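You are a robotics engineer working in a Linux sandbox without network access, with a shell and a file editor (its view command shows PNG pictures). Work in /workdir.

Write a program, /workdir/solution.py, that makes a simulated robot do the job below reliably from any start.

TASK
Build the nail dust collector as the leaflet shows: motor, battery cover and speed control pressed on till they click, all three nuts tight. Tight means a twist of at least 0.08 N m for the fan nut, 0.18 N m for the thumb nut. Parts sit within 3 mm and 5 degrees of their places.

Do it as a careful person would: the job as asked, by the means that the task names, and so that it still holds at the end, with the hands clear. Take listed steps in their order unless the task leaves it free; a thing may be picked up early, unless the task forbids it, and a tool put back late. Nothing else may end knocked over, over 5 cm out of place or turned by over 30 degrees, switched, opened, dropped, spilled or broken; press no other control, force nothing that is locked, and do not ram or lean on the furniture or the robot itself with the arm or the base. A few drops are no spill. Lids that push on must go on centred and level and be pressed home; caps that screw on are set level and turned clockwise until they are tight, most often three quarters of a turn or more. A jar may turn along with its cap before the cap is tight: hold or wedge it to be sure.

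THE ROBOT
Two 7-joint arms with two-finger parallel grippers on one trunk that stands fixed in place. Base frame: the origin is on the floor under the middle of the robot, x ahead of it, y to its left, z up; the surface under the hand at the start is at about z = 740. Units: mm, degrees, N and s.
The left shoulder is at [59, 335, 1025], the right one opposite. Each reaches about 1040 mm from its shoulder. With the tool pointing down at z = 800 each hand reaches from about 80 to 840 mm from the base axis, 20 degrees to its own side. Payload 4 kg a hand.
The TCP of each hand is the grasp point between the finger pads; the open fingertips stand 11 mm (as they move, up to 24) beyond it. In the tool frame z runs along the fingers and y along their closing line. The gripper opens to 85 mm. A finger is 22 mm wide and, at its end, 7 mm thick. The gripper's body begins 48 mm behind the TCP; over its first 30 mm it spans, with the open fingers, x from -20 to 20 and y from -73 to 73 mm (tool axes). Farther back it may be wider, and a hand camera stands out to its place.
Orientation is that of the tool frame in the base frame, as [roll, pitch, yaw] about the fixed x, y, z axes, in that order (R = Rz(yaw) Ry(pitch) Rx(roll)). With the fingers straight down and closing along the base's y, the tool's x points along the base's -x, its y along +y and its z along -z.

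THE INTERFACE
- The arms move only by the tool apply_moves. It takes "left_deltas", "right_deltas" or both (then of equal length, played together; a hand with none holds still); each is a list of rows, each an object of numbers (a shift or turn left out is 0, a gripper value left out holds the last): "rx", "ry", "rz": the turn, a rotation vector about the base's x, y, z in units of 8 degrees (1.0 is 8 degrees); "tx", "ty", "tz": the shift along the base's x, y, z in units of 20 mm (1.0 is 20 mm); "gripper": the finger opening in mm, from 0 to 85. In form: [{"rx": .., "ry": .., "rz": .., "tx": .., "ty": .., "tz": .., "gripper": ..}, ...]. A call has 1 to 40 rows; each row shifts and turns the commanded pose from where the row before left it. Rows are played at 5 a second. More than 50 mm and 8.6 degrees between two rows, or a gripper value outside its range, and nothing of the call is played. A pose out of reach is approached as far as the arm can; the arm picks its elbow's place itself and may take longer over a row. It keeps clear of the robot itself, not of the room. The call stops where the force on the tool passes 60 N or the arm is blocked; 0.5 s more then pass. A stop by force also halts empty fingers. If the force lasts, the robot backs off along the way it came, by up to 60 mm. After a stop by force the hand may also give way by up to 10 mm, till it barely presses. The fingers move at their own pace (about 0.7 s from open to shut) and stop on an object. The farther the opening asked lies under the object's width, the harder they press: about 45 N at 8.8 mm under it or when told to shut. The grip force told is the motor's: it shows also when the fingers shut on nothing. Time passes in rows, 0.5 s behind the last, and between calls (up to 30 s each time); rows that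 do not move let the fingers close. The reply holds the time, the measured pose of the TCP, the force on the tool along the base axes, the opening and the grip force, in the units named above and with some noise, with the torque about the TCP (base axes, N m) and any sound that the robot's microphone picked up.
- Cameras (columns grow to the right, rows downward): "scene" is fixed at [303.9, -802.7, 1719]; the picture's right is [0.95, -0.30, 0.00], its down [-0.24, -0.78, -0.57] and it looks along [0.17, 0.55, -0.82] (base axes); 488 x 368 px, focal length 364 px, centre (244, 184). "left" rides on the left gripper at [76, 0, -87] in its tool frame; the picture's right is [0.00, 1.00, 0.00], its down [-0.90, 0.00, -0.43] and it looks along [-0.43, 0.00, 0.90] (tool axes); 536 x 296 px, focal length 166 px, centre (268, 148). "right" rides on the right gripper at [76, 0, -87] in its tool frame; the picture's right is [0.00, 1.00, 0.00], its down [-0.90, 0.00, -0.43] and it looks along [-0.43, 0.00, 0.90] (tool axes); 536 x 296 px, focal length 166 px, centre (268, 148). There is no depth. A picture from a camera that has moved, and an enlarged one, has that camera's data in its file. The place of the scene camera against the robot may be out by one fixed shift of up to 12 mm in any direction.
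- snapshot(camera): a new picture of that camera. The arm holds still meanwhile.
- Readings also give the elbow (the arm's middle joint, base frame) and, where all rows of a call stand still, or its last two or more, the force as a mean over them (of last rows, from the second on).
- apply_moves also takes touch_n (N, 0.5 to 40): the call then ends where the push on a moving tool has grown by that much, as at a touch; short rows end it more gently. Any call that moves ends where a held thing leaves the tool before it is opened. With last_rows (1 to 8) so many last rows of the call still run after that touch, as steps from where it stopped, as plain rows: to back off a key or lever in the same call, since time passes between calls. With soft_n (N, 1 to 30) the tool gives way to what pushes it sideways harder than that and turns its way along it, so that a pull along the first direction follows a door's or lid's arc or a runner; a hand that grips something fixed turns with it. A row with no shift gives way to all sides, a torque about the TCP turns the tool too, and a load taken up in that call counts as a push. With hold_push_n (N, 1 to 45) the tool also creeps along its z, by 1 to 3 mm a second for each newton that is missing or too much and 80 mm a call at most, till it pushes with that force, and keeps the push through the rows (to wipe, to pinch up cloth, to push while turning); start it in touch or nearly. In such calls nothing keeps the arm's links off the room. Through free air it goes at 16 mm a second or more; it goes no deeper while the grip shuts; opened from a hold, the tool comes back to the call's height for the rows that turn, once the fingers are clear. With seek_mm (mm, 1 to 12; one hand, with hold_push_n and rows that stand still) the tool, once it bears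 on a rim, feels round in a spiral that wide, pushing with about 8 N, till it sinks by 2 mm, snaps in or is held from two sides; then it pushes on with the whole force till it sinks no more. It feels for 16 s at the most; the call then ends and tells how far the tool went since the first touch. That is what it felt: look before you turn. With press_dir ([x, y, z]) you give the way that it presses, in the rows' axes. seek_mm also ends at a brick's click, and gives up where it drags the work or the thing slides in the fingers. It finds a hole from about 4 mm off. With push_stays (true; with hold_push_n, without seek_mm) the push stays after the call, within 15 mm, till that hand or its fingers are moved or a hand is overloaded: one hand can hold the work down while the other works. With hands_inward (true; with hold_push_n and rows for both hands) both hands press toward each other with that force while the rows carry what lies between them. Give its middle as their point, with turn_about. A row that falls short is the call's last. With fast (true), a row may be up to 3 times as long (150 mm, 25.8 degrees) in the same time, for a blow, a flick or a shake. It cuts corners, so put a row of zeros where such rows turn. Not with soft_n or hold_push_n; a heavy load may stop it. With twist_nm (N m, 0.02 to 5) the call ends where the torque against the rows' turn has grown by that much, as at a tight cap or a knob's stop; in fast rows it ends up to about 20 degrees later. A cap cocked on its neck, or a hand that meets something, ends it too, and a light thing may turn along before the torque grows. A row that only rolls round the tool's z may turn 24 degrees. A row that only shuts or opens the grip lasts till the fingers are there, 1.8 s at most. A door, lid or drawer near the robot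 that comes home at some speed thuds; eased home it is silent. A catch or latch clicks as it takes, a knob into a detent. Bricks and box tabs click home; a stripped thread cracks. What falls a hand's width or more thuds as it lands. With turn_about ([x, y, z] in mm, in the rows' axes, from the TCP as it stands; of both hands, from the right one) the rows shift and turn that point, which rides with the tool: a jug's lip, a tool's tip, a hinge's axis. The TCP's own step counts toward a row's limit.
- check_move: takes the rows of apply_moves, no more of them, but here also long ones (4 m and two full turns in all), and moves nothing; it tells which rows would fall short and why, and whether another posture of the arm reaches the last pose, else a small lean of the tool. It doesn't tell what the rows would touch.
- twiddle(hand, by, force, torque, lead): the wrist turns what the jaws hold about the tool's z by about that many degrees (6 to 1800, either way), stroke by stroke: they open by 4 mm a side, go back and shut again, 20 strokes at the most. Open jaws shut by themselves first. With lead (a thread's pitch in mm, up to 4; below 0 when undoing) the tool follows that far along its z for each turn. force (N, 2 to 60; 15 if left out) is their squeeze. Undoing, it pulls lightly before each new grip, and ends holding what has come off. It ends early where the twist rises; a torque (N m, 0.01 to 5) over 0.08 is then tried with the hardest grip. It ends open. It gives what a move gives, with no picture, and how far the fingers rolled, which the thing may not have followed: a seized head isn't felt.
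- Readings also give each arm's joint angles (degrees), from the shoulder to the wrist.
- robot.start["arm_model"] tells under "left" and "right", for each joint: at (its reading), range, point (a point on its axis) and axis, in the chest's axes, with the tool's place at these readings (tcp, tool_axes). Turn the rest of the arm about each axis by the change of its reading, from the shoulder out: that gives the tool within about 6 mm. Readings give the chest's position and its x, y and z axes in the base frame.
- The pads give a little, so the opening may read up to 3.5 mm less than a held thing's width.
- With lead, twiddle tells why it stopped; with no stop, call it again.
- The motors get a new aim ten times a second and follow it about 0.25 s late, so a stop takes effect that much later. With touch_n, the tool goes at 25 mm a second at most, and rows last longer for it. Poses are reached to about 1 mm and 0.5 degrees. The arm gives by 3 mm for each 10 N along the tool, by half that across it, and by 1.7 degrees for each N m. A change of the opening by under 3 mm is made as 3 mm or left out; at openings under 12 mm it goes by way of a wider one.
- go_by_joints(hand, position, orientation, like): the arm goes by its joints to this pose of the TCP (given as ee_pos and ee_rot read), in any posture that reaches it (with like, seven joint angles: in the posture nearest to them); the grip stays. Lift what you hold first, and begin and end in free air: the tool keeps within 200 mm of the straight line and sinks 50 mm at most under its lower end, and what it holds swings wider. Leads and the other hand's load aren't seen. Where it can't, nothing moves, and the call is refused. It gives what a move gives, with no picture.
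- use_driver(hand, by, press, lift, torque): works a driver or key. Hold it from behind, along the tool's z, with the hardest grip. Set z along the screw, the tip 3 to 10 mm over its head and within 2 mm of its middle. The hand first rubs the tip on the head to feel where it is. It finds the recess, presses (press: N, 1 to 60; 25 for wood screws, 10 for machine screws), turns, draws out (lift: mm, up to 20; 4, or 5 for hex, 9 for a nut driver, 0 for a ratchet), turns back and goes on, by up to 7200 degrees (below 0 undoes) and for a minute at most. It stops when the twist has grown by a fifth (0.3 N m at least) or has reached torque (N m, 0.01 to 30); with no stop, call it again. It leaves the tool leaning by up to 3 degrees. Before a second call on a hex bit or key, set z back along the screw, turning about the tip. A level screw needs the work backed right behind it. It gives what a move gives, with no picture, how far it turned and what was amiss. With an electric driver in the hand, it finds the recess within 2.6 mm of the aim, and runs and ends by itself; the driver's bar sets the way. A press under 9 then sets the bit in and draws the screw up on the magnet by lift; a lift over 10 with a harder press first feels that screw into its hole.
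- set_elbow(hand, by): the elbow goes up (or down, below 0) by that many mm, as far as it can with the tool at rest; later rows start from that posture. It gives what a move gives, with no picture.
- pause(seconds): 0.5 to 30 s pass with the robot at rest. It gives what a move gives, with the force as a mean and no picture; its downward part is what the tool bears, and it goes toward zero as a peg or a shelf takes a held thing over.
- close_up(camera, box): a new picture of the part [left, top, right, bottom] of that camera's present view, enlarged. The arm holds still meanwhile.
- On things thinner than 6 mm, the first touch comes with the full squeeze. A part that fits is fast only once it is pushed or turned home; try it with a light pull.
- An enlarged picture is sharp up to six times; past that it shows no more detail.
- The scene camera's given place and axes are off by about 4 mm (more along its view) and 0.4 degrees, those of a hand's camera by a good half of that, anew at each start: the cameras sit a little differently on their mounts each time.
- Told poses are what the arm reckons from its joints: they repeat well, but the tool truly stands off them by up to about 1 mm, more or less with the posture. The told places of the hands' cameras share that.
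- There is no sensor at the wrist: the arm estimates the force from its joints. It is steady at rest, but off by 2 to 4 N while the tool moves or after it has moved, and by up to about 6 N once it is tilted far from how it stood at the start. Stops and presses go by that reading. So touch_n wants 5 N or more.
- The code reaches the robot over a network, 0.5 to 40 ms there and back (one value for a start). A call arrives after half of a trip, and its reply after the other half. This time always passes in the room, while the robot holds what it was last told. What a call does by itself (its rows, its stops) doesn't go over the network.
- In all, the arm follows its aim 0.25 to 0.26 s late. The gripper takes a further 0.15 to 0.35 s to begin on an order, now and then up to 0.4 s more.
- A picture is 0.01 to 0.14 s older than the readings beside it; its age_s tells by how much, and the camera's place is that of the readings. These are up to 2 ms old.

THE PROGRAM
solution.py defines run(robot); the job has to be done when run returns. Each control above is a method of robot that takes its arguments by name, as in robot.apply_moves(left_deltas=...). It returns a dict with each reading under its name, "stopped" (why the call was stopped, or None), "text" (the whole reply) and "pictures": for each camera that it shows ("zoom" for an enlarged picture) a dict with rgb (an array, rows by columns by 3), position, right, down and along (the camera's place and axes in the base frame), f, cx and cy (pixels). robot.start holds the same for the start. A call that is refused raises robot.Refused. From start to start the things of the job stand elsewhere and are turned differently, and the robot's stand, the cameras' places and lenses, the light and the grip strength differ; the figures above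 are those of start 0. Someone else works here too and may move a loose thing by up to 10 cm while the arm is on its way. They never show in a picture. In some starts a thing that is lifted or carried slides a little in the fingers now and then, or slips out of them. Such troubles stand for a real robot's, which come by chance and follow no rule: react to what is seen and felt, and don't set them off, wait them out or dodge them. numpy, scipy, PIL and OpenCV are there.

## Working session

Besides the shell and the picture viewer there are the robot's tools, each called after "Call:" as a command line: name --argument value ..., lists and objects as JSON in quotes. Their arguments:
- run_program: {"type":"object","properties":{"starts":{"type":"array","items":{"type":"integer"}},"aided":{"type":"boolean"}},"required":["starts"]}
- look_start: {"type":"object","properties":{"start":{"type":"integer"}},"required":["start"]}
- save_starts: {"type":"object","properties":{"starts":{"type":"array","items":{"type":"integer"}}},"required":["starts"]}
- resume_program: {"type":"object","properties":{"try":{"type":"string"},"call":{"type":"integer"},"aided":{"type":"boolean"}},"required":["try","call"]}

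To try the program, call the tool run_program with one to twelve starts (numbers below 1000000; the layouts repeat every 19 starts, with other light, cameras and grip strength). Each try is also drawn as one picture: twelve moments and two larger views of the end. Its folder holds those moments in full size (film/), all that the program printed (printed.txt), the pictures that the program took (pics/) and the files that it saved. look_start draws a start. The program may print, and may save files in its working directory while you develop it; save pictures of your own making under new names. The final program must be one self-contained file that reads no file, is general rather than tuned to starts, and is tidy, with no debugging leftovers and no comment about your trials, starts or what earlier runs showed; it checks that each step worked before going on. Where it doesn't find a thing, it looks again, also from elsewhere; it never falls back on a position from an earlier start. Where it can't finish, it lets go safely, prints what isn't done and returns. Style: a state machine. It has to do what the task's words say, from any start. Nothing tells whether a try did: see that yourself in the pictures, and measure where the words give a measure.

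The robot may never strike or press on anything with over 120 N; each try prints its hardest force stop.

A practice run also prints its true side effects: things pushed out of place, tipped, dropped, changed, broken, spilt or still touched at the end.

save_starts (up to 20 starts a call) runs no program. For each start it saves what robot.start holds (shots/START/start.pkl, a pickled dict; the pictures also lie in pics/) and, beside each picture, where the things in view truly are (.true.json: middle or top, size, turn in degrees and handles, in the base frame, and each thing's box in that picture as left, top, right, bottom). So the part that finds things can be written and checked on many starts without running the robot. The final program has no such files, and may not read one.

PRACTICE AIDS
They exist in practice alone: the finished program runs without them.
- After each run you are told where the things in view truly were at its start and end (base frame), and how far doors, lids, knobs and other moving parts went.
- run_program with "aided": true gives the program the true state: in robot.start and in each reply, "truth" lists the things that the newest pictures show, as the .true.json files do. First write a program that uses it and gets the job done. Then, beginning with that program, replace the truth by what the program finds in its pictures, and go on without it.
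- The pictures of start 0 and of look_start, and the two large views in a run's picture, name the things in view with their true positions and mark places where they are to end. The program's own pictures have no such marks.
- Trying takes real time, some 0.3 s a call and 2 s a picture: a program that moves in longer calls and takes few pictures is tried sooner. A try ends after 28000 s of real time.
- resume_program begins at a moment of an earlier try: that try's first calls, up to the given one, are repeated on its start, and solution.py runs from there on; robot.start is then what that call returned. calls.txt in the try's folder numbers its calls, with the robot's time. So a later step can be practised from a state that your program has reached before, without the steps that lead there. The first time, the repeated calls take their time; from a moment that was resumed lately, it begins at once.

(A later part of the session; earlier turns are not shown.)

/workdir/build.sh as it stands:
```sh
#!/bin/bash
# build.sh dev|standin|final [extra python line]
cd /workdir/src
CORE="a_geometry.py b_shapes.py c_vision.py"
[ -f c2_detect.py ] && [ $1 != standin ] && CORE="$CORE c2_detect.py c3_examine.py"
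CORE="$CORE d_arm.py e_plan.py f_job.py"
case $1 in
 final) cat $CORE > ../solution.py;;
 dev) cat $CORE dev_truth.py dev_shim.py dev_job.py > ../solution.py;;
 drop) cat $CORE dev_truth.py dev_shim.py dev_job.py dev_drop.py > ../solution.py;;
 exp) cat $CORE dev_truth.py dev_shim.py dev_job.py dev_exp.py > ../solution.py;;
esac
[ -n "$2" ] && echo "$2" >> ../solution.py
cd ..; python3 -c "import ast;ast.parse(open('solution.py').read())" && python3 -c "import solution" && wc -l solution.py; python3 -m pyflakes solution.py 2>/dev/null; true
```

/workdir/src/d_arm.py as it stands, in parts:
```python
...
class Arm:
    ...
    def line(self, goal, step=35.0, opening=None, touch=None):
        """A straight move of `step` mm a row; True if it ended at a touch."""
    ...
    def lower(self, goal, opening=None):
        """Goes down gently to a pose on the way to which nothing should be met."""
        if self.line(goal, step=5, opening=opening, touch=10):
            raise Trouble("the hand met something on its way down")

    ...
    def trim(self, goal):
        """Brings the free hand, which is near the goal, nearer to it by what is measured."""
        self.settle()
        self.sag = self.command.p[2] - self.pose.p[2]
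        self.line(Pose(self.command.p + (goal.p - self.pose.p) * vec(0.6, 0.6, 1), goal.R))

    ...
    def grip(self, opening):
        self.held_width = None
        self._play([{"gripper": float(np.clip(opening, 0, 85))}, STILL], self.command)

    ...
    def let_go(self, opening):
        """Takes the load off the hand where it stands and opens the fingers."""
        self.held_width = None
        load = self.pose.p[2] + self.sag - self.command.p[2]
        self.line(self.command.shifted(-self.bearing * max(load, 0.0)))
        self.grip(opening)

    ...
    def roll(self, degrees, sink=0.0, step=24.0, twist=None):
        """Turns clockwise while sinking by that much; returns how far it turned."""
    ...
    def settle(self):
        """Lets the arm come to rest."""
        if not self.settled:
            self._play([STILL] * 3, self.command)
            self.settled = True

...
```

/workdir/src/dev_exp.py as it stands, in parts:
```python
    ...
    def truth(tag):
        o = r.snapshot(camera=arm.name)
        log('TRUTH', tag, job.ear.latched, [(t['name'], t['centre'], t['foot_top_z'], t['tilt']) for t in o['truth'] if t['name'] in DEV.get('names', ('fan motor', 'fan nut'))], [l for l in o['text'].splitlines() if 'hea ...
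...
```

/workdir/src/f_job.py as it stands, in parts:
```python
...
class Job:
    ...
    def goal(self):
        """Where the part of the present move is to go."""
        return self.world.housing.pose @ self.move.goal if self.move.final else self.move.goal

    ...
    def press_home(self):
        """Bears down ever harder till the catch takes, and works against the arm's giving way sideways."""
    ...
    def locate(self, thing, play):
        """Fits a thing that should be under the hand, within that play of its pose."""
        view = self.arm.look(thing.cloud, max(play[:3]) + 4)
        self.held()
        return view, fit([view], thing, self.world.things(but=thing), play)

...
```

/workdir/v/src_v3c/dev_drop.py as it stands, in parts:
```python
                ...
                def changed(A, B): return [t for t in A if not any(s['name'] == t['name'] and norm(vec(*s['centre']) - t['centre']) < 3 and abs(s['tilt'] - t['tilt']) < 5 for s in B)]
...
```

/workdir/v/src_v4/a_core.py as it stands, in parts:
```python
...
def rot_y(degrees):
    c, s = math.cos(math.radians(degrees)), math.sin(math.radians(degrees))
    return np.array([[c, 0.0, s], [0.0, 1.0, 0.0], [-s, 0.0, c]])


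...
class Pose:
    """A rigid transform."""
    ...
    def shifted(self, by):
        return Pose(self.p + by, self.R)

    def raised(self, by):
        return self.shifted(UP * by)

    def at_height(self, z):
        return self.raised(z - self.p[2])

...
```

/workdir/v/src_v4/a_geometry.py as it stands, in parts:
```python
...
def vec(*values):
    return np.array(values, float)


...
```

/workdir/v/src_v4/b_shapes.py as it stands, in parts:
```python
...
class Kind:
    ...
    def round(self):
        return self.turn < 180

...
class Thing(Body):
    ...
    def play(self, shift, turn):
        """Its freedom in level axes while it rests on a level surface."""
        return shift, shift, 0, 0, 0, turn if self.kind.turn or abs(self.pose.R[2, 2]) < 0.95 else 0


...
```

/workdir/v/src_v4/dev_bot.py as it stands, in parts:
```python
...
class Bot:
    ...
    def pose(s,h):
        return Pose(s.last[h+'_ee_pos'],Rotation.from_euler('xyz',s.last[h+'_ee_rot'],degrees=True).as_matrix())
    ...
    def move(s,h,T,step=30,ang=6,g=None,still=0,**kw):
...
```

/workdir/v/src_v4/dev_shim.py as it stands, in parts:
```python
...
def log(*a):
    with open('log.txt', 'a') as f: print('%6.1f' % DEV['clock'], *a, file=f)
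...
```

```bash
cd /workdir && cat > c2.sh <<'EOF'
#!/bin/bash
# c2.sh run [from] [to]: very compact log
sed -n "${2:-1},${3:-200}p" runs/$1/log.txt | sed -E "s/apply//; s/, 'press_dir.*\]\}/}/; s/q\[[^]]*\]//; s/STOP:stopped in row/STOP/; s/\{'(hold_push|touch|twist)_(n|nm)': /\{\1 /; s/ +/ /g; s/\(left hand\)|\(right hand\)//; s/the force on the tool changed.*/touch/; s/^ ?[0-9.]+ #/#/; s/0\.0/0/g; s/fan //g" | cut -c1-${C:-150}
EOF
chmod +x c2.sh; ./c2.sh 031_start44 | sed -E "s/yaw [-0-9.]+ //; s/Mz [-0-9.]+ //" | head -45; echo; ./c2.sh 032_start44 | sed -E "s/yaw [-0-9.]+ //; s/Mz [-0-9.]+ //" | head -40; grep -o '"housing[^}]*' runs/030_start44/printed.txt | head -2
```

```text
 0 == TAMP @217 2 nut
#218 l 2r d(0 0 0 rz0) g8 -> [589.5 -65.5 828.1] ln 0 F [ 1.7 0. -1.5] w 7.7/0 
#219 l 8r d(0 0 -18.6 rz0) {touch 6} -> [589.7 -65.7 818.6] ln 0.1 F [ 1.2 -0.5 -0.1] w 7.7/0 STOP 8 : touch
#220 l 7r d(0 0 0 rz0) {hold_push 20} -> [589. -65.6 818.5] ln 0.9 F [ 4.1 -2.3 18.6] w 7.7/1 
#221 l 7r d(0.7 -0.1 0 rz0) {hold_push 28} -> [589.2 -65.7 818.4] ln 0.8 F [ 3.5 -2.4 27.9] w 7.7/1 
#222 l 7r d(0.5 0 0 rz-0) {hold_push 36} -> [589.5 -65.6 818.4] ln 0.4 F [ 2.7 -2.1 36.8] w 7.7/0 
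#223 l 7r d(0.2 -0.1 0 rz-0) {hold_push 45} -> [589.4 -65.5 818.3] ln 0.6 F [ 3.4 -3. 45.7] w 7.7/1 
#224 l 7r d(0.3 -0.2 0 rz0) {hold_push 45} -> [589.5 -65.9 818.3] ln 0.2 F [ 1.6 -1.9 45.7] w 7.0/0 
#225 l 7r d(0.2 0.2 0 rz0) {hold_push 45} -> [589.7 -66. 818.3] ln 0.2 F [ 1. -1.9 46.2] w 7.7/0 
#226 l 1r d(-0.4 0.3 -1.5 rz0) -> [590.2 -65.6 818.5] ln 0.1 F [-0.7 0.2 1.9] w 7.7/0 STOP 1 : the arm was blocked (hand on somethi
 425.1 !! TROUBLE Trouble the hand ran into something
 425.1 == RECOVER @226 2 nut
#227 l 4r d(0 0 78.5 rz0) -> [590.7 -65.7 896. ] ln 0.1 F [ 0.7 -1.2 -1.1] w 7.7/0 
 426.4 == RESUME @227 2 nut
#228 l 2r d(0 0 0 rz0) g37 -> [590.7 -65.5 895.5] ln 0.1 F [ 0.6 -1. -1. ] w 37.8/0 
#229 l go_by -> [588.2 -64.6 900.9] ln 3.0 F [ 0.1 -1.3 -0.8] w 37.8/0 
#230 l go_by -> [590.6 -65.2 897.4] ln 0.1 F [ 2.1 -1.3 0.1] w 37.8/0 
#231 l 6r d(0 0 0 rz144) -> [590.6 -65.6 896.1] ln 0 F [ 0.1 -0.8 -1.5] w 37.8/0 
#232 l 3r d(0 0 0 rz0) -> [590.4 -65.6 896.9] ln 0.1 F [ 0.1 -0.9 -1.2] w 37.8/0 
 440 FIT housing v0 sup 0.81 seen 0.75 d [0.17, 0.21, 0] [0, 0, 0.1] at [590.4 -65.2 740. ] | truth-fit [-0.5, -0.8, -0.2] tilt 0 yaw -90 z [7
 440 FIT nut v1 sup 0.85 seen 0.74 d [-0.38, 03, -1.54] [0, 0, 0] at [590. -65.2 782.7] | truth-fit [-0, -0.8, -0.2] tilt 0 yaw -138.0 z [78
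#235 l 14r d(-0.3 0.8 -66.7 rz0) {touch 10} -> [590.1 -64.6 829.8] ln 0.1 F [ 0.1 -0.2 -0.5] w 37.1/0 
 443.8 == TAMP @235 2 nut
#236 l 2r d(0 0 0 rz0) g8 -> [590.2 -64.6 829.9] ln 0.1 F [-0.2 0.6 -0.9] w 9.0/0 
#237 l 8r d(0 0 -18.6 rz0) {touch 6} -> [590.3 -64.5 818.6] ln 0 F [-0.1 -1.2 0.3] w 9.0/0 STOP 8 : touch
#238 l 7r d(0 0 0 rz-0) {hold_push 20} -> [590. -64.2 818.5] ln 0.9 F [ 1.9 -2. 21.3] w 8.0/1 
#239 l 7r d(0.3 -0.3 0 rz0) {hold_push 28} -> [590.3 -64.2 818.5] ln 0.4 F [ 3.1 -2. 29.1] w 8.0/0 
#240 l 7r d(0 -0.3 0 rz0) {hold_push 36} -> [590.1 -64.4 818.4] ln 0.5 F [ 2.6 -1.5 36.9] w 8.0/1 
#241 l 7r d(0.2 -0.1 0 rz-0) {hold_push 45} -> [589.9 -64.3 818.4] ln 0.6 F [ 2.9 -2. 46.2] w 8.3/2 
#242 l 7r d(0.4 -0.2 0 rz0) {hold_push 45} -> [590.3 -64.4 818.4] ln 0.1 F [ 1.9 -1.5 46. ] w 8.0/0 
#243 l 7r d(0 -0.1 0 rz0) {hold_push 45} -> [590.2 -64.4 818.4] ln 0.3 F [ 2.3 -1.1 46.9] w 8.0/1 
#244 l 1r d(-0.4 0.3 -1.5 rz0) -> [590.8 -64. 818.6] ln 0.3 F [-0.4 -0.9 1.3] w 8.0/0 STOP 1 : the arm was blocked (hand on something
 460.9 !! TROUBLE Trouble the hand ran into something
 460.9 == RECOVER @244 2 nut
#245 l 4r d(0 0 78.4 rz0) -> [591. -64.3 896. ] ln 0.3 F [ 0.5 -0.7 -1.1] w 8.0/0 
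 462.2 == RESUME @245 2 nut
#246 l 2r d(0 0 0 rz0) g37 -> [590.9 -64.4 896. ] ln 0.3 F [ 0.4 -1. -0.4] w 36.8/0 
#247 l go_by -> [588.3 -63.7 900.2] ln 2.8 F [ 1.6 -1.3 -0.9] w 36.8/0 
#248 l go_by -> [590.4 -65.4 897. ] ln 0.2 F [ 1.6 -1.8 -1. ] w 36.8/0 
#249 l 6r d(0 0 0 rz144) -> [590.7 -65.5 897.2] ln 0.1 F [ 1.2 -0.3 0. ] w 36.8/0 
#250 l 3r d(0 0 0 rz0) -> [590.6 -65.7 897.2] ln 0.1 F [ 1.5 -0.3 0. ] w 36.8/0 
 475.6 FIT housing v2 sup 0.80 seen 0.75 d [0.18, 06, 0] [0, 0, -0] at [590.6 -65.1 740. ] | truth-fit [-0.7, -0.8, -0.2] tilt 0 yaw -90 z [74
 475.6 FIT nut v3 sup 0.90 seen 0.74 d [-0.4, 03, -1.78] [0, 0, -0] at [590.2 -65.1 782.5] | truth-fit [-0.2, -0.9, 0] tilt 0 yaw -138.0 z [
#253 l 14r d(-0.2 0.7 -66.7 rz-0) {touch 10} -> [590.7 -65.3 829. ] ln 0.1 F [ 0.7 -0.8 -1.3] w 36.8/0 
 479.3 == TAMP @253 2 nut

 0 TRUTH start False [('motor', [590, -66.0, 768.0], [746.0, 790], 0), ('nut', [590, -66.0, 788.0], [783.0, 794.0], 0)] []
#219 l 5r d(0.2 -0.1 -23.0 rz0) {touch 10} -> [589.5 -65.5 804. ] ln 0.1 F [ 2.2 -1.1 -0.4] w 32.6/0 
#220 l 3r d(0 0 0 rz0) -> [589.6 -65.6 804.5] ln 0.1 F [ 2. -1.1 -0.7] w 32.6/0 
#221 l 1r d(0.1 0.1 2.8 rz0) -> [589.6 -65.6 807.7] ln 0.1 F [ 0.2 -0.9 -1.6] w 32.6/0 
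#222 l 2r d(0 0 0 rz0) g15 -> [589.7 -65.5 807.5] ln 0.1 F [ 0.7 -0.8 -1.6] w 24.3/44 
 413.5 TRUTH held False [('motor', [590, -66.0, 768.0], [746.0, 790], 0), ('nut', [590, -66.0, 789.0], [783.0, 794.0], 0)] []
#224 l 1r d(-0.3 1.0 -5.0 rz0) -> [589.8 -65.4 807.4] ln 0.1 F [-0.4 -0.6 5. ] w 24.3/44 
#225 l 3r d(0 0 0 rz0) -> [589.9 -65.4 807.4] ln 0.1 F [-0.1 -0.5 5.2] w 24.3/44 
#226 l 1r d(-1.0 1.0 0 rz0) -> [589.6 -65.2 807.5] ln 0.3 F [ 1.4 -1.8 4.4] w 24.3/44 
#227 l 3r d(0 0 0 rz0) -> [589.6 -65.2 807.5] ln 0.3 F [ 1.2 -2. 4.3] w 24.3/44 
#228 l 1r d(-1.0 -1.0 0 rz0) -> [589.4 -65.3 807.5] ln 0.4 F [ 2.6 -0.8 4.2] w 24.3/44 
#229 l 3r d(0 0 0 rz0) -> [589.3 -65.3 807.5] ln 0.4 F [ 2.7 -1. 4.1] w 24.3/44 
#230 l 1r d(1.0 -1.0 0 rz0) -> [589.6 -65.4 807.5] ln 0.1 F [1.3 0.7 5.7] w 24.3/44 
#231 l 3r d(0 0 0 rz0) -> [589.6 -65.4 807.5] ln 0.1 F [1.2 0.7 5.1] w 24.3/44 
#232 l 1r d(2.0 1.0 0 rz0) -> [589.8 -65.4 807.4] ln 0.1 F [ 0.4 -0.4 5. ] w 24.3/44 
#233 l 3r d(0 0 0 rz0) -> [589.8 -65.4 807.4] ln 0.1 F [0.3 0.1 5.3] w 24.3/44 
#234 l 1r d(-2.0 2.0 0 rz0) -> [589.4 -65.1 807.5] ln 0.5 F [ 2.2 -2.5 3.9] w 24.3/44 
#235 l 3r d(0 0 0 rz0) -> [589.5 -65.2 807.6] ln 0.4 F [ 1.9 -2.6 3.9] w 24.3/44 
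#236 l 1r d(-2.0 -2.0 0 rz0) -> [589.1 -65.4 807.7] ln 0.6 F [ 4.7 -0.5 3.6] w 24.3/44 
#237 l 3r d(0 0 0 rz0) -> [589.2 -65.4 807.7] ln 0.6 F [ 4.3 -0.8 3.5] w 24.3/44 
#238 l 1r d(2.0 -2.0 0 rz0) -> [589.7 -65.7 807.6] ln 0.1 F [0.9 1.6 5.5] w 24.3/44 
#239 l 3r d(0 0 0 rz0) -> [589.7 -65.7 807.6] ln 0.1 F [1. 1.8 5.1] w 24.3/44 
#240 l 1r d(1.3 1.0 5.0 rz0) -> [589.8 -65.7 807.6] ln 0.1 F [ 1.1 0. -1. ] w 24.3/44 
 429.5 TRUTH wiggled False [('motor', [590, -66.0, 768.0], [746.0, 790], 0), ('nut', [590, -66.0, 788.0], [783.0, 794.0], 0)] []
#242 l 1r d(0 0 2.0 rz0) -> [589.9 -65.1 808.8] ln 0.1 F [ 2.1 -1.2 3.8] w 24.3/44 
#243 l 3r d(0 0 0 rz0) -> [589.9 -65.4 809.3] ln 0.1 F [ 1.8 -1.1 -2.7] w 24.3/44 
 431.5 TRUTH lifted 2 False [('motor', [590, -66.0, 770], [748.0, 792.0], 0), ('nut', [590, -66.0, 790], [784.0, 796.0], 0)] []
#245 l 1r d(0 0 -1.0 rz0) -> [590.1 -65.5 809. ] ln 0.1 F [ 1.7 -1. -0.7] w 24.3/44 
#246 l 7r d(0 0 0 rz0) {hold_push 20} -> [589. -65.1 808.6] ln 1.0 F [ 2.3 -1.3 20. ] w 24.0/43 
#247 l 7r d(0 0 0 rz0) {hold_push 30} -> [588.4 -64.3 807.1] ln 1.8 F [ 2.5 -1.4 30.3] w 24.0/44 
#248 l 7r d(0 0 0 rz0) {hold_push 3} -> [589.7 -65.1 808. ] ln 0.2 F [ 1.1 -0.5 3. ] w 24.0/43 
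 438.1 TRUTH pushed False [('motor', [590, -65.0, 769.0], [747.0, 792.0], 1), ('nut', [590, -65.0, 790], [784.0, 796.0], 1)] []
#250 l 1r d(1.2 -0.9 7.6 rz0) -> [589.4 -66.1 812.5] ln 0.1 F [ 0. -0.6 -2.3] w 24.0/44 
#251 l 3r d(0 0 0 rz0) -> [589.7 -65.9 812.5] ln 0.1 F [ 0.1 -0.4 -2.1] w 24.0/44 
 440.1 TRUTH lifted 4 False [('motor', [590, -66.0, 774.0], [751.0, 796.0], 1), ('nut', [590, -66.0, 794.0], [788.0, 800], 1)] []
#253 l 1r d(0 0 -3.0 rz0) -> [590.4 -65.5 811. ] ln 0.1 F [0.2 1.1 1.6] w 24.0/43 
#254 l 7r d(0 0 0 rz0) {hold_push 20} -> [588.8 -64.6 807.4] ln 1.1 F [ 1.5 -0.7 20.5] w 24.0/44 
#255 l 7r d(0 0 0 rz0) {hold_push 30} -> [588.3 -64.4 806.6] ln 1.8 F [ 1.4 -0.3 31.1] w 24.0/44 
#256 l 7r d(0 0 0 rz0) {hold_push 3} -> [589.8 -65.1 807.5] ln 0.3 F [0.8 0. 2.9] w 24.0/44 
 446.7 TRUTH pushed False [('motor', [590, -65.0, 769.0], [747.0, 792.0], 1), ('nut', [590, -65.0, 790], [784.0, 796.0], 1)] []
```

```bash
cd /workdir && for s in 38 39 40 42 44 45 46 47; do echo "-- $s"; grep -nE "heard.*(pop|snap)" runs/030_start$s/log.txt | sed -E "s/apply//; s/, 'press_dir.*\]\}/}/; s/q\[[^]]*\]//; s/STOP:stopped in row/STOP/; s/\{'(hold_push|touch|twist)_(n|nm)': /\{\1 /; s/ +/ /g; s/yaw [-0-9.]+ //; s/^([0-9]+): ?[0-9.]+ #[0-9]+/\1/; s/0\.0 /0 /g" | head -n -2 | tail -n +2 | cut -c1-170; done
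```

```text
-- 38
529 l 12r d(0 0 -0.8 rz-288) {twist 0.45} -> [ 589.7 -115.8 811. ] ln 0.4 F [ 0.8 -2.1 2.9] Mz 0.03 w 25.2/38 heard: pop 
531 l 2r d(0 0 0 rz0) g33 -> [ 589.8 -115.8 810.8] ln 0.2 F [-0.4 -1.1 -1.1] Mz 0.04 w 33.1/0 heard: snap 
-- 39
219 l 12r d(0 0 -0.8 rz-288) {twist 0.45} -> [589.7 83.7 808.6] ln 0 F [0.3 0.2 7. ] Mz -0.07 w 24.0/23 heard: pop 
221 l 2r d(0 0 0 rz0) g33 -> [589.9 83.7 807.4] ln 0.2 F [ 0.5 0.4 -0.5] Mz 0.03 w 33.2/0 heard: snap 
-- 40
189 l 12r d(0 0 -0.8 rz-288) {twist 0.45} -> [490.7 83. 811.7] ln 0.2 F [-0.7 2.7 5.5] Mz 0.07 w 24.5/36 heard: pop 
191 l 2r d(0 0 0 rz0) g33 -> [490.8 82.4 811.3] ln 0.1 F [-0.1 1.3 2.1] Mz 0.11 w 33.2/0 heard: snap 
203 l 12r d(0 0 -0.8 rz-288) {twist 0.45} -> [489.4 83.1 811.4] ln 0.3 F [-1.2 2.8 7.5] Mz -0.06 w 25.9/42 heard: pop 
205 l 2r d(0 0 0 rz0) g33 -> [491.1 83. 810.5] ln 0.1 F [0.4 1. 1.5] Mz 0.00 w 32.9/0 heard: snap 
227 l 12r d(0 0 -0.8 rz-288) {twist 0.45} -> [489.2 83.2 809.1] ln 0.2 F [0.2 3.2 5.5] Mz -0.01 w 25.5/40 heard: pop 
229 l 2r d(0 0 0 rz0) g33 -> [490.3 83.2 808.2] ln 0.2 F [-0.1 0.4 1.4] Mz 0.05 w 32.5/0 heard: snap 
235 l 12r d(0 0 -0.8 rz-288) {twist 0.45} -> [489.4 82.8 808.4] ln 0.2 F [-1.3 3. 6.9] Mz 0.02 w 24.1/38 heard: pop 
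524 l 7r d(0 0 0 rz0) {hold_push 20} -> [490.4 83.8 817.9] ln 0.5 F [ 1.8 1. 21.5] Mz -0.08 w 8.4/0 heard: snap 
-- 42
239 r 12r d(0 0 -0.8 rz-288) {twist 0.45} -> [ 640.3 -116.1 811.6] ln 0.1 F [ 0.2 -0.3 4.9] Mz 0.06 w 26.0/47 heard: pop 
241 r 2r d(0 0 0 rz0) g33 -> [ 640.5 -116.2 810.7] ln 0.1 F [ 0.1 -0.5 1.3] Mz 0.07 w 32.8/0 heard: snap 
263 r 12r d(0 0 -0.8 rz-288) {twist 0.45} -> [ 639.7 -116.8 809.6] ln 0.1 F [0.1 0.1 4.9] Mz 0.09 w 26.0/48 heard: pop 
265 r 2r d(0 0 0 rz0) g33 -> [ 639.6 -116.3 809.1] ln 0 F [ 0.3 -0.2 1.1] Mz 0.17 w 32.5/0 heard: snap 
-- 44
191 l 12r d(0 0 -0.8 rz-288) {twist 0.45} -> [590. -65.6 812. ] ln 0.2 F [ 1.7 -1.1 2. ] Mz 0.00 w 25.9/49 heard: pop 
193 l 2r d(0 0 0 rz0) g33 -> [589.6 -65.1 811.8] ln 0.1 F [ 0.9 -0.8 -1.2] Mz -0.05 w 32.6/0 heard: snap 
205 l 12r d(0 0 -0.8 rz-288) {twist 0.45} -> [589.2 -65.5 811.3] ln 0.1 F [ 0.9 -1.5 3.1] Mz -0.01 w 24.0/43 heard: pop 
207 l 2r d(0 0 0 rz0) g33 -> [590.1 -65.6 811.1] ln 0.1 F [ 0.1 -1.5 -1. ] Mz -0.04 w 33.3/0 heard: snap 
213 l 12r d(0 0 -0.8 rz-288) {twist 0.45} -> [589.6 -65.5 810.4] ln 0.3 F [ 1.1 -1. 2.8] Mz 0.06 w 25.9/49 heard: pop 
-- 45
188 l 12r d(0 0 -0.8 rz-288) {twist 0.45} -> [590.1 34.1 811.7] ln 0.6 F [ 1.8 -1.4 8.6] Mz 0.14 w 25.9/37 heard: pop 
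190 l 2r d(0 0 0 rz0) g33 -> [589.4 34.1 810.7] ln 0.2 F [ 0.3 -1.7 1.3] Mz 0.05 w 32.8/0 heard: snap 
-- 46
189 l 12r d(0 0 -0.8 rz-288) {twist 0.45} -> [540.8 83.5 810.2] ln 0.2 F [0.3 3.8 3.1] Mz 0.12 w 24.1/36 heard: pop 
191 l 2r d(0 0 0 rz0) g33 -> [540.8 83.3 810.3] ln 0.1 F [-0.3 2.7 -1.6] Mz 0.10 w 33.1/0 heard: snap 
-- 47
262 l 12r d(0 0 -0.8 rz-288) {twist 0.45} -> [ 540. -116.3 811.9] ln 0.5 F [-0.5 2.3 7.5] Mz -0.09 w 25.5/39 heard: pop 
264 l 2r d(0 0 0 rz0) g33 -> [ 540.2 -116.5 810.8] ln 0.1 F [-1.3 0.2 -1.2] Mz 0.01 w 33.2/0 heard: snap 
```

```bash
cd /workdir && cat > exp.py <<'EOF'
hold = Pose((589.8, -65.4, 807.3), arm.command.R)
arm.lower(hold.raised(2))
def where(tag):
    nut = job.move.part
    nut.pose = job.goal().at_height(782.6)
    _, f = job.locate(nut, nut.play(2, 0))
    log('WHERE', tag, job.ear.latched, (f.pose.p - job.goal().p).round(2), round(f.support, 2), 'tcp', (arm.pose.p - hold.p).round(1))
arm.trim(hold); arm.trim(hold)
where('start')
for k, off in enumerate([(0, 0), (1, 0), (0.5, 0.9), (-0.5, 0.9), (-1, 0), (-0.5, -0.9), (0.5, -0.9), (0, 0)]):
    g = hold.shifted(vec(*off, 0) * 0.7)
    arm.trim(g); arm.trim(g)
    arm.hold(25)
    arm.roll(90, 0.25, 8)
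    log('ROLLED', job.ear.latched)
    arm.let_go(33)
    arm.roll(-90)
    arm.settle()
    where(off)
    if job.ear.latched: break
truth('end')
EOF
./build.sh exp "DEV.update(resume=('030_start44', 217))"
```

```text
2373 solution.py
```

Call:
resume_program --try "030_start44" --call 217 --aided true

```text
start 44: the program ran to its end; ended at 517 s after 88 calls; force stops 0; side effects: none; picture: runs/034_start44/film.png
truly, at the start (base frame, mm): fan wheel middle [386.0, 280.0, 748.0], turned -136.0 degrees; battery middle [615.0, -491.0, 772.0], turned 0.0 degrees; battery middle [433.0, -164.0, 772.0], turned 102.0 degrees; battery middle [694.0, -124.0, 772.0], turned -7.0 degrees; pleated filter middle [538.0, -293.0, 752.0], turned -86.0 degrees; pleated filter middle [360.0, -333.0, 752.0], turned 176.0 degrees; top grille middle [604.0, 158.0, 748.0], turned -163.0 degrees; wrist pad middle [428.0, -498.0, 755.0], turned 38.0 degrees; fan motor middle [435.0, 108.0, 758.0], turned -139.0 degrees; fan nut middle [360.0, 27.0, 746.0], turned -4.0 degrees; battery cover middle [739.0, -561.0, 756.0], turned -136.0 degrees; speed control middle [367.0, 149.0, 748.0], turned 50.0 degrees; thumb nut middle [391.0, -102.0, 746.0], turned -158.0 degrees; thumb nut middle [433.0, -352.0, 746.0], turned -40.0 degrees; collector housing middle [565.0, -101.0, 788.0], turned -90.0 degrees; battery rack middle [655.0, -310.0, 751.0], turned -90.0 degrees
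truly, at the end (base frame, mm): fan wheel middle [591.0, -66.0, 774.0], turned -162.0 degrees; battery middle [615.0, -491.0, 772.0], turned 0.0 degrees; battery middle [433.0, -164.0, 772.0], turned 102.0 degrees; battery middle [694.0, -124.0, 772.0], turned -7.0 degrees; pleated filter middle [538.0, -293.0, 752.0], turned -86.0 degrees; pleated filter middle [360.0, -333.0, 752.0], turned 176.0 degrees; top grille middle [604.0, 158.0, 748.0], turned -163.0 degrees; wrist pad middle [428.0, -498.0, 755.0], turned 38.0 degrees; fan motor middle [590.0, -66.0, 769.0], turned 5.0 degrees; fan nut middle [590.0, -66.0, 789.0], turned -140.0 degrees; speed control middle [367.0, 149.0, 748.0], turned 50.0 degrees; thumb nut middle [391.0, -102.0, 746.0], turned -158.0 degrees; thumb nut middle [433.0, -352.0, 746.0], turned -40.0 degrees; collector housing middle [565.0, -101.0, 788.0], turned -90.0 degrees; dust collector leaflet middle [861.0, -114.0, 873.0], turned -96.0 degrees
```

```bash
cd /workdir && ./c2.sh 034_start44 | grep -E "WHERE|ROLLED|TRUTH|heard|rz-90|Trace|Error" | cut -c1-190
```

```text
 415.0 WHERE start False [-0.4 0. 1.6] 0.96 tcp [-0.6 0.3 0.4]
#229 l 12r d(0 0 -0.2 rz-90) -> [590.3 -65.6 806.7] yaw 17.4 ln 0.1 F [2. 0.1 0. ] Mz 02 w 24.0/44 
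 422.3 ROLLED False
 427.6 WHERE (0, 0) False [-0.1 0.3 1.6] 0.96 tcp [ 0.6 -0.3 -0.2]
#239 l 12r d(0 0 -0.2 rz-90) -> [590.3 -65.6 807. ] yaw 17.3 ln 0.2 F [-0.2 -1.9 0.2] Mz 01 w 24.0/42 
 434.9 ROLLED False
 440.3 WHERE (1, 0) False [-0.2 0.3 1.6] 0.96 tcp [ 0.8 -0.2 0.6]
#249 l 12r d(0 0 -0.2 rz-90) -> [590.3 -65.1 807.8] yaw 17.0 ln 0.4 F [ 2.4 0.5 -1.8] Mz -0.14 w 24.0/52 
 447.5 ROLLED False
 452.9 WHERE (0.5, 0.9) False [-0.4 0.5 1.6] 0.97 tcp [0.3 0.1 0.5]
#259 l 12r d(0 0 -0.2 rz-90) -> [589.4 -65.2 808.1] yaw 17.2 ln 0.2 F [ 2. -4.1 1. ] Mz 09 w 24.0/42 
 460.2 ROLLED False
 465.5 WHERE (-0.5, 0.9) False [-0.6 0.8 1.6] 0.97 tcp [-0.9 0.8 1.1]
#269 l 12r d(0 0 -0.2 rz-90) -> [589.7 -65. 807.2] yaw 17.1 ln 0.2 F [ 1.5 -2.4 -0.5] Mz -04 w 24.0/42 
 472.8 ROLLED False
 478.3 WHERE (-1, 0) False [-0.6 0.7 1.6] 0.95 tcp [ 0. 0.2 -0.2]
#279 l 12r d(0 0 -0.2 rz-90) -> [589.8 -65.4 808.4] yaw 17.2 ln 0.3 F [0. 1.2 0.8] Mz -03 w 24.0/42 
 485.4 ROLLED False
 490.6 WHERE (-0.5, -0.9) False [ 0. -0.3 1.6] 0.97 tcp [-0.4 -1. 1.2]
#289 l 12r d(0 0 -0.2 rz-90) -> [590.3 -65.3 806.6] yaw 17.2 ln 0.2 F [ 0.3 0.7 -0.4] Mz -06 w 24.0/52 
 498.1 ROLLED False
 503.9 WHERE (0.5, -0.9) False [ 0.6 -0.1 1.6] 0.96 tcp [ 0.8 -0.5 -0.3]
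#299 l 12r d(0 0 -0.2 rz-90) -> [590.2 -65.2 807.1] yaw 17.5 ln 0.2 F [ 3. -1.4 0.1] Mz -06 w 24.0/41 
 511.2 ROLLED False
 516.8 WHERE (0, 0) False [-0.2 0.1 1.6] 0.97 tcp [-0.1 0.1 0.2]
 516.8 TRUTH end False [('motor', [590, -66.0, 769.0], [747.0, 791.0], 0), ('nut', [590, -66.0, 789.0], [783.0, 794.0], 0)] []
```

```bash
cd /workdir && ./c2.sh 033_start44 70 100 | sed -E "s/yaw [-0-9.]+ //; s/Mz [-0-9.]+ //" | cut -c1-175; ./c2.sh 030_start44 208 219 | sed -E "s/yaw [-0-9.]+ //"; grep -n "heard" runs/030_start44/log.txt | head -3 | cut -c1-250
```

```text
#285 l 7r d(0.4 -0.2 0 rz-0) {hold_push 33} -> [590.3 -64.8 805.6] ln 0.5 F [ 3. -1.9 32.9] w 24.0/50 heard: snap 
#286 l 7r d(-1.3 1.3 0 rz0) {hold_push 3} -> [590.4 -64.9 805.6] ln 0.2 F [ 4. -2.6 2. ] w 24.0/51 
 496.1 TRUTH pressed grip True [('motor', [590, -66.0, 768.0], [746.0, 790], 0), ('nut', [590, -66.0, 788.0], [783.0, 794.0], 0)] []
#288 l 1r d(0.7 -0.6 2.8 rz0) -> [590.3 -64.9 805.6] ln 0.4 F [ 4.1 -3.3 -1.8] w 24.0/51 
#289 l 2r d(0 0 0 rz0) g33 -> [589.4 -65.9 806.7] ln 0.1 F [ 1.5 -1.8 -0.7] w 32.6/0 
 498.3 TRUTH open True [('motor', [590, -66.0, 768.0], [746.0, 790], 0), ('nut', [590, -66.0, 788.0], [783.0, 794.0], 0)] []
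#291 l 3r d(0 0 0 rz0) -> [589.3 -65.9 806.7] ln 0.1 F [ 1.4 -1.9 -0.7] w 32.6/0 
#292 l 1r d(0.3 0.3 0.6 rz0) -> [589.4 -65.9 806.7] ln 0.1 F [ 1.6 -1.9 -0.7] w 32.6/0 
#293 l 3r d(0 0 0 rz0) -> [589.3 -65.9 806.7] ln 0.1 F [ 2. -2. -0.7] w 32.6/0 
#294 l 1r d(0.3 0.3 0.6 rz0) -> [590.3 -64.5 807.7] ln 0.1 F [ 1.4 -1.7 -0.2] w 32.6/0 
#295 l 2r d(0 0 0 rz0) g15 -> [590.2 -64.6 808. ] ln 0.1 F [ 1.5 -1.7 0. ] w 24.0/42 
#296 l 1r d(0 0 2.0 rz0) -> [590.2 -64.6 808. ] ln 0.1 F [ 2.4 -2.5 -4.3] w 24.0/42 
#297 l 3r d(0 0 0 rz0) -> [590.2 -64.6 808. ] ln 0.1 F [ 1.6 -2. -5.9] w 24.0/42 
#298 l 1r d(0 0 2.0 rz0) -> [590.1 -64.6 809.2] ln 0.1 F [ 1.6 -1.9 -8. ] w 24.0/42 
#299 l 3r d(0 0 0 rz0) -> [590.3 -64.7 809.6] ln 0.1 F [ 1.7 -1.4 -8.2] w 24.0/42 
#300 l 1r d(0 0 2.0 rz0) -> [590.4 -64.4 810.9] ln 0.3 F [ 1.7 -1.7 -9.1] w 24.0/42 
#301 l 3r d(0 0 0 rz0) -> [590.4 -64.4 811. ] ln 0.1 F [ 1.6 -1.4 -8.2] w 24.0/42 
 509.4 TRUTH lifted True [('motor', [591.0, -65.0, 771.0], [749.0, 794.0], 1), ('nut', [591.0, -65.0, 792.0], [786.0, 798.0], 1)] []
#303 l 6r d(0 0 -12.0 rz0) {touch 6} -> [591.1 -64.4 808. ] ln 0.2 F [ 0.3 0.4 -1.2] w 24.0/41 STOP 6 : touch
#304 l 1r d(0.2 -0.2 0.9 rz0) -> [591.1 -64.5 808. ] ln 0.2 F [ 2.6 1.2 -2.9] w 24.0/42 
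#305 l 2r d(0 0 0 rz0) g33 -> [590.4 -65.6 809. ] ln 0.1 F [ 1.2 -0.8 -1.5] w 33.3/0 
#306 l 1r d(0 0 20 rz0) -> [590. -64.8 827.9] ln 0.1 F [ 1.4 -0.1 0.1] w 33.3/0 
#307 l 2r d(0 0 0 rz0) g8 -> [590.3 -65. 828.9] ln 0.1 F [ 1. -0.3 0.5] w 8.3/0 
#308 l 8r d(0 0 -19.0 rz0) {touch 6} -> [590.6 -65.2 818.6] ln 0.1 F [ 0.7 -0.5 0.3] w 8.3/0 STOP 8 : touch
#309 l 7r d(0 0 0 rz0) {hold_push 3} -> [590.5 -65.2 818.6] ln 0.1 F [ 2.8 -0.4 1.9] w 8.3/0 
 519.6 TRUTH pressed tamp True [('motor', [591.0, -65.0, 768.0], [746.0, 790], 0), ('nut', [591.0, -65.0, 788.0], [783.0, 794.0], 0)] []
#311 l 1r d(0 0 6.0 rz0) -> [589.7 -64.5 822.4] ln 0.1 F [ 0.4 -1.2 -1.6] w 8.3/0 
#312 l 2r d(0 0 0 rz0) g33 -> [589.7 -64.6 822.3] ln 0.1 F [ 0.6 -1.1 -1.4] w 33.3/0 
#313 l 3r d(-1.4 -0.1 -14.4 rz0) {touch 10} -> [588.1 -64.6 807.4] ln 0.1 F [ 0.5 0.7 -0.6] w 33.3/0 
 523.0 TRUTH open True [('motor', [591.0, -65.0, 768.0], [746.0, 790], 0), ('nut', [591.0, -65.0, 788.0], [783.0, 794.0], 0)] []
#184 l 12r d(0 0 0 rz288) -> [589.4 -65.9 810.9] ln 0.1 F [ 1.1 -1.3 -1.8] Mz -01 w 33.3/0 
#185 l 3r d(0 0 0 rz0) -> [589.6 -65.5 811.1] ln 0 F [ 1.2 -1.3 -1.8] Mz 01 w 33.3/0 
#186 l 1r d(0.1 0.1 0.2 rz0) -> [589.6 -65.5 811. ] ln 0 F [ 1.3 -1.4 -1.5] Mz 01 w 33.3/0 
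#187 l 2r d(0 0 0 rz0) g15 -> [590.2 -65.2 811.1] ln 0.1 F [ 1.1 -1.3 -1.9] Mz 03 w 25.9/50 
#188 l 1r d(-0.7 0.5 -2.5 rz0) -> [590.1 -65.1 811.1] ln 0.2 F [ 3.5 -2.7 -0.4] Mz 03 w 25.9/49 
#189 l 12r d(0 0 -0.8 rz-288) {twist 0.45} -> [589.6 -65.5 810.4] ln 0.3 F [ 1.1 -1. 2.8] Mz 06 w 25.9/49 heard: pop 
#190 l 1r d(0.7 -0.5 2.7 rz0) -> [589.6 -65.5 810.4] ln 0.2 F [ 0.8 -0.9 -0.4] Mz 03 w 25.9/49 
#191 l 2r d(0 0 0 rz0) g33 -> [589.6 -65.5 810.4] ln 0.2 F [ 0.1 -0.5 -1.1] Mz 05 w 32.3/0 heard: snap 
#192 l 12r d(0 0 0 rz288) -> [590.2 -65.1 810. ] ln 0.2 F [ 1.6 -0.6 -0.2] Mz -09 w 32.3/0 
#193 l 3r d(0 0 0 rz0) -> [590.1 -65.3 810.4] ln 0.2 F [ 1.2 -0.6 -0.1] Mz -06 w 32.3/0 
#194 l 1r d(-0.2 0 0.1 rz0) -> [590. -65.3 810.3] ln 0.2 F [ 1.5 -0.7 -0.1] Mz -06 w 32.3/0 
#195 l 2r d(0 0 0 rz0) g15 -> [590. -65.3 810.3] ln 0.2 F [ 1.2 -0.5 -0.4] Mz -05 w 25.3/50 
108: 217.7    #105 l apply 7r d(0.0 0.0 0.0 rz0) {'hold_push_n': 36, 'press_dir': [-0.2511398624028859, 0.18744118628406656, -0.9496286491027328]} -> [589.1 -64.9 788.3] yaw -44.8 ln 1.8 F [ 2.8 -3.1 36.4] Mz 0.04 w 14.7/1 q[36 61 -2 54  2 63  8]  he
191: 312.1    #168 l apply 12r d(0.0 0.0 -0.8 rz-288) {'twist_nm': 0.45} -> [590.  -65.6 812. ] yaw 179.3 ln 0.2 F [ 1.7 -1.1  2. ] Mz 0.00 w 25.9/49 q[ 21  68 -48  49  45  77 124]  heard: pop 
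193: 314.2    #170 l apply 2r d(0.0 0.0 0.0 rz0) g33  -> [589.6 -65.1 811.8] yaw 179.3 ln 0.1 F [ 0.9 -0.8 -1.2] Mz -0.05 w 32.6/0 q[ 21  68 -48  49  45  77 124]  heard: snap 
```

```bash
cd /workdir && cat > exp.py <<'EOF'
hold = Pose((589.9, -65.5, 807.3), arm.command.R)
arm.lower(hold.raised(2))
def where(tag):
    nut = job.move.part
    nut.pose = job.goal().at_height(782.6)
    _, f = job.locate(nut, (2, 2, 0, 0, 0, 0))
    o = r.snapshot(camera=arm.name)
    log('WHERE', tag, job.ear.latched, (f.pose.p - job.goal().p).round(2)[:2], round(f.support, 2), 'tcp', (arm.pose.p - hold.p).round(1), [(t['centre'], t['foot_top_z'][0]) for t in o['truth'] if t['name'] in ('fan motor', 'collector housing')])
offs = [(0, 0), (0.8, 0), (0, 0.8), (-0.8, 0), (0, -0.8)] * 2
for k, off in enumerate(offs):
    mode = 'tamp' if k < 5 else 'grip'
    g = hold.shifted(vec(*off, 0))
    arm.trim(g); arm.trim(g); arm.hold(25)
    if job.ear.latched:
        c = arm.command
        for a in (1, 2, 3, 4):
            arm.line(Pose(c.p, rot_y(a) @ c.R)); arm.settle()
            if not job.ear.latched: break
        log('POPPED', a, not job.ear.latched, arm.pose.tilt)
        if job.ear.latched:
            arm.line(c); arm.let_go(33); where('nopop'); break
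        arm.line(arm.command.raised(3)); arm.line(c.raised(3))
    base = arm.command
    for n in range(12):
        if arm.pose.p[2] > hold.p[2] + 3: break
        arm.line(arm.command.raised(2)); arm.settle()
    arm.line(base.at_height(hold.p[2] - 6), step=2, touch=6)
    if mode == 'tamp':
        arm.let_go(33); where('on barrier'); arm.line(arm.command.raised(20)); arm.grip(8); arm.line(arm.command.raised(-19), step=2.5, touch=6)
    try: job.press_home()
    except Trouble as e: pass
    if mode == 'tamp':
        arm.line(arm.command.raised(6)); arm.grip(33); arm.lower(hold.raised(2))
    else: arm.let_go(33)
    arm.trim(hold)
    where(f'{mode} {off}')
EOF
./build.sh exp "DEV.update(resume=('030_start44', 217))"
```

```text
2373 solution.py
```

Call:
resume_program --try "030_start44" --call 217 --aided true

```text
start 44: the program ran to its end; ended at 746 s after 279 calls; force stops 0; side effects: none; picture: runs/035_start44/film.png
truly, at the start (base frame, mm): fan wheel middle [386.0, 280.0, 748.0], turned -136.0 degrees; battery middle [615.0, -491.0, 772.0], turned 0.0 degrees; battery middle [433.0, -164.0, 772.0], turned 102.0 degrees; battery middle [694.0, -124.0, 772.0], turned -7.0 degrees; pleated filter middle [538.0, -293.0, 752.0], turned -86.0 degrees; pleated filter middle [360.0, -333.0, 752.0], turned 176.0 degrees; top grille middle [604.0, 158.0, 748.0], turned -163.0 degrees; wrist pad middle [428.0, -498.0, 755.0], turned 38.0 degrees; fan motor middle [435.0, 108.0, 758.0], turned -139.0 degrees; fan nut middle [360.0, 27.0, 746.0], turned -4.0 degrees; battery cover middle [739.0, -561.0, 756.0], turned -136.0 degrees; speed control middle [367.0, 149.0, 748.0], turned 50.0 degrees; thumb nut middle [391.0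, -102.0, 746.0], turned -158.0 degrees; thumb nut middle [433.0, -352.0, 746.0], turned -40.0 degrees; collector housing middle [565.0, -101.0, 788.0], turned -90.0 degrees; battery rack middle [655.0, -310.0, 751.0], turned -90.0 degrees
truly, at the end (base frame, mm): fan wheel middle [590.0, -67.0, 773.0], turned -165.0 degrees; battery middle [615.0, -491.0, 772.0], turned 0.0 degrees; battery middle [433.0, -164.0, 772.0], turned 102.0 degrees; battery middle [694.0, -124.0, 772.0], turned -7.0 degrees; pleated filter middle [538.0, -293.0, 752.0], turned -86.0 degrees; pleated filter middle [360.0, -333.0, 752.0], turned 176.0 degrees; top grille middle [604.0, 158.0, 748.0], turned -163.0 degrees; wrist pad middle [428.0, -498.0, 755.0], turned 38.0 degrees; fan motor middle [590.0, -66.0, 768.0], turned 1.0 degrees; fan nut middle [590.0, -66.0, 788.0], turned -140.0 degrees; speed control middle [367.0, 149.0, 748.0], turned 50.0 degrees; thumb nut middle [391.0, -102.0, 746.0], turned -158.0 degrees; thumb nut middle [433.0, -352.0, 746.0], turned -40.0 degrees; collector housing middle [565.0, -101.0, 788.0], turned -90.0 degrees; dust collector leaflet middle [861.0, -114.0, 873.0], turned -96.0 degrees
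```

```bash
cd /workdir && ./c2.sh 035_start44 1 400 | grep -E "WHERE|POPPED|TRUTH|heard|Trace|Error|Trouble" | cut -c1-190
```

```text
 425.9 WHERE on barrier False [ 0.3 -0.5] 0.95 tcp [ 0.6 -0.2 3.6] [([590, -65.0, 769.0], 747.0), ([565.0, -101.0, 788.0], 740)]
 452.4 WHERE tamp (0, 0) False [0.5 0.2] 0.96 tcp [ 0.6 -0.1 -0.1] [([591.0, -66.0, 768.0], 746.0), ([565.0, -101.0, 788.0], 740)]
 465.7 WHERE on barrier False [ 0.8 -0.9] 0.94 tcp [ 0.8 -0.4 2.7] [([591.0, -66.0, 769.0], 747.0), ([565.0, -101.0, 788.0], 740)]
 492.2 WHERE tamp (0.8, 0) False [0.5 0. ] 0.97 tcp [ 0.2 -0.5 -0.5] [([591.0, -66.0, 768.0], 746.0), ([565.0, -101.0, 788.0], 740)]
 505.4 WHERE on barrier False [ 0.4 -1. ] 0.93 tcp [0. 0.7 2.5] [([590, -66.0, 769.0], 747.0), ([565.0, -101.0, 788.0], 740)]
 531.7 WHERE tamp (0, 0.8) False [ 0.3 -0.4] 0.96 tcp [ 0.3 0.7 -0.4] [([590, -66.0, 768.0], 746.0), ([565.0, -101.0, 788.0], 740)]
 545.4 WHERE on barrier False [ 0.1 -0.3] 0.94 tcp [ 0. -1.2 3.2] [([590, -65.0, 769.0], 747.0), ([565.0, -101.0, 788.0], 740)]
 568.7 WHERE tamp (-0.8, 0) False [-0.2 -0. ] 0.97 tcp [-0.1 -0.4 -0.6] [([590, -66.0, 768.0], 746.0), ([565.0, -101.0, 788.0], 740)]
 582.0 WHERE on barrier False [ 0.5 -1. ] 0.95 tcp [ 0.6 -0.4 1.1] [([590, -66.0, 769.0], 747.0), ([565.0, -101.0, 788.0], 740)]
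 608.2 WHERE tamp (0, -0.8) False [ 0.3 -0.1] 0.97 tcp [ 0. 0. -0.5] [([591.0, -66.0, 768.0], 746.0), ([565.0, -101.0, 788.0], 740)]
 633.8 WHERE grip (0, 0) False [ 0.1 -0.1] 0.96 tcp [ 0. -0.2 -0.4] [([591.0, -66.0, 768.0], 746.0), ([565.0, -101.0, 788.0], 740)]
#417 l 7r d(0.7 -0.3 0 rz0) {hold_push 33} -> [590.6 -65.4 805. ] yaw 107.4 ln 0.1 F [ 2.2 -0.9 31.8] Mz 09 w 24.0/42 heard: snap 
 660.4 WHERE grip (0.8, 0) True [0.4 0.1] 0.96 tcp [ 0.2 0.1 -0.2] [([590, -66.0, 768.0], 746.0), ([565.0, -101.0, 788.0], 740)]
#434 l 1r d(0 0 0 rz0) -> [590.7 -64.1 807.8] yaw 107.3 ln 2.8 F [4.1 0.1 0.2] Mz 0.11 w 24.0/42 heard: pop 
 670.3 POPPED 3 True 177.2797866563377
 692.3 WHERE grip (0, 0.8) False [0.2 0.4] 0.96 tcp [0.2 0.5 0.3] [([591.0, -66.0, 768.0], 746.0), ([565.0, -101.0, 788.0], 740)]
 721.0 WHERE grip (-0.8, 0) False [ 0.3 -0.8] 0.95 tcp [ 0.6 0.2 -0.8] [([590, -66.0, 769.0], 747.0), ([565.0, -101.0, 788.0], 740)]
#488 l 7r d(0.2 -0.2 0 rz-0) {hold_push 33} -> [589.9 -65.6 805.1] yaw 107.3 ln 0.3 F [ 1.6 -1.7 33.1] Mz -0.10 w 24.0/42 heard: snap 
 745.5 WHERE grip (0, -0.8) True [-0.2 0.1] 0.96 tcp [ 0.2 -0.1 -0.1] [([590, -66.0, 768.0], 746.0), ([565.0, -101.0, 788.0], 740)]
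```

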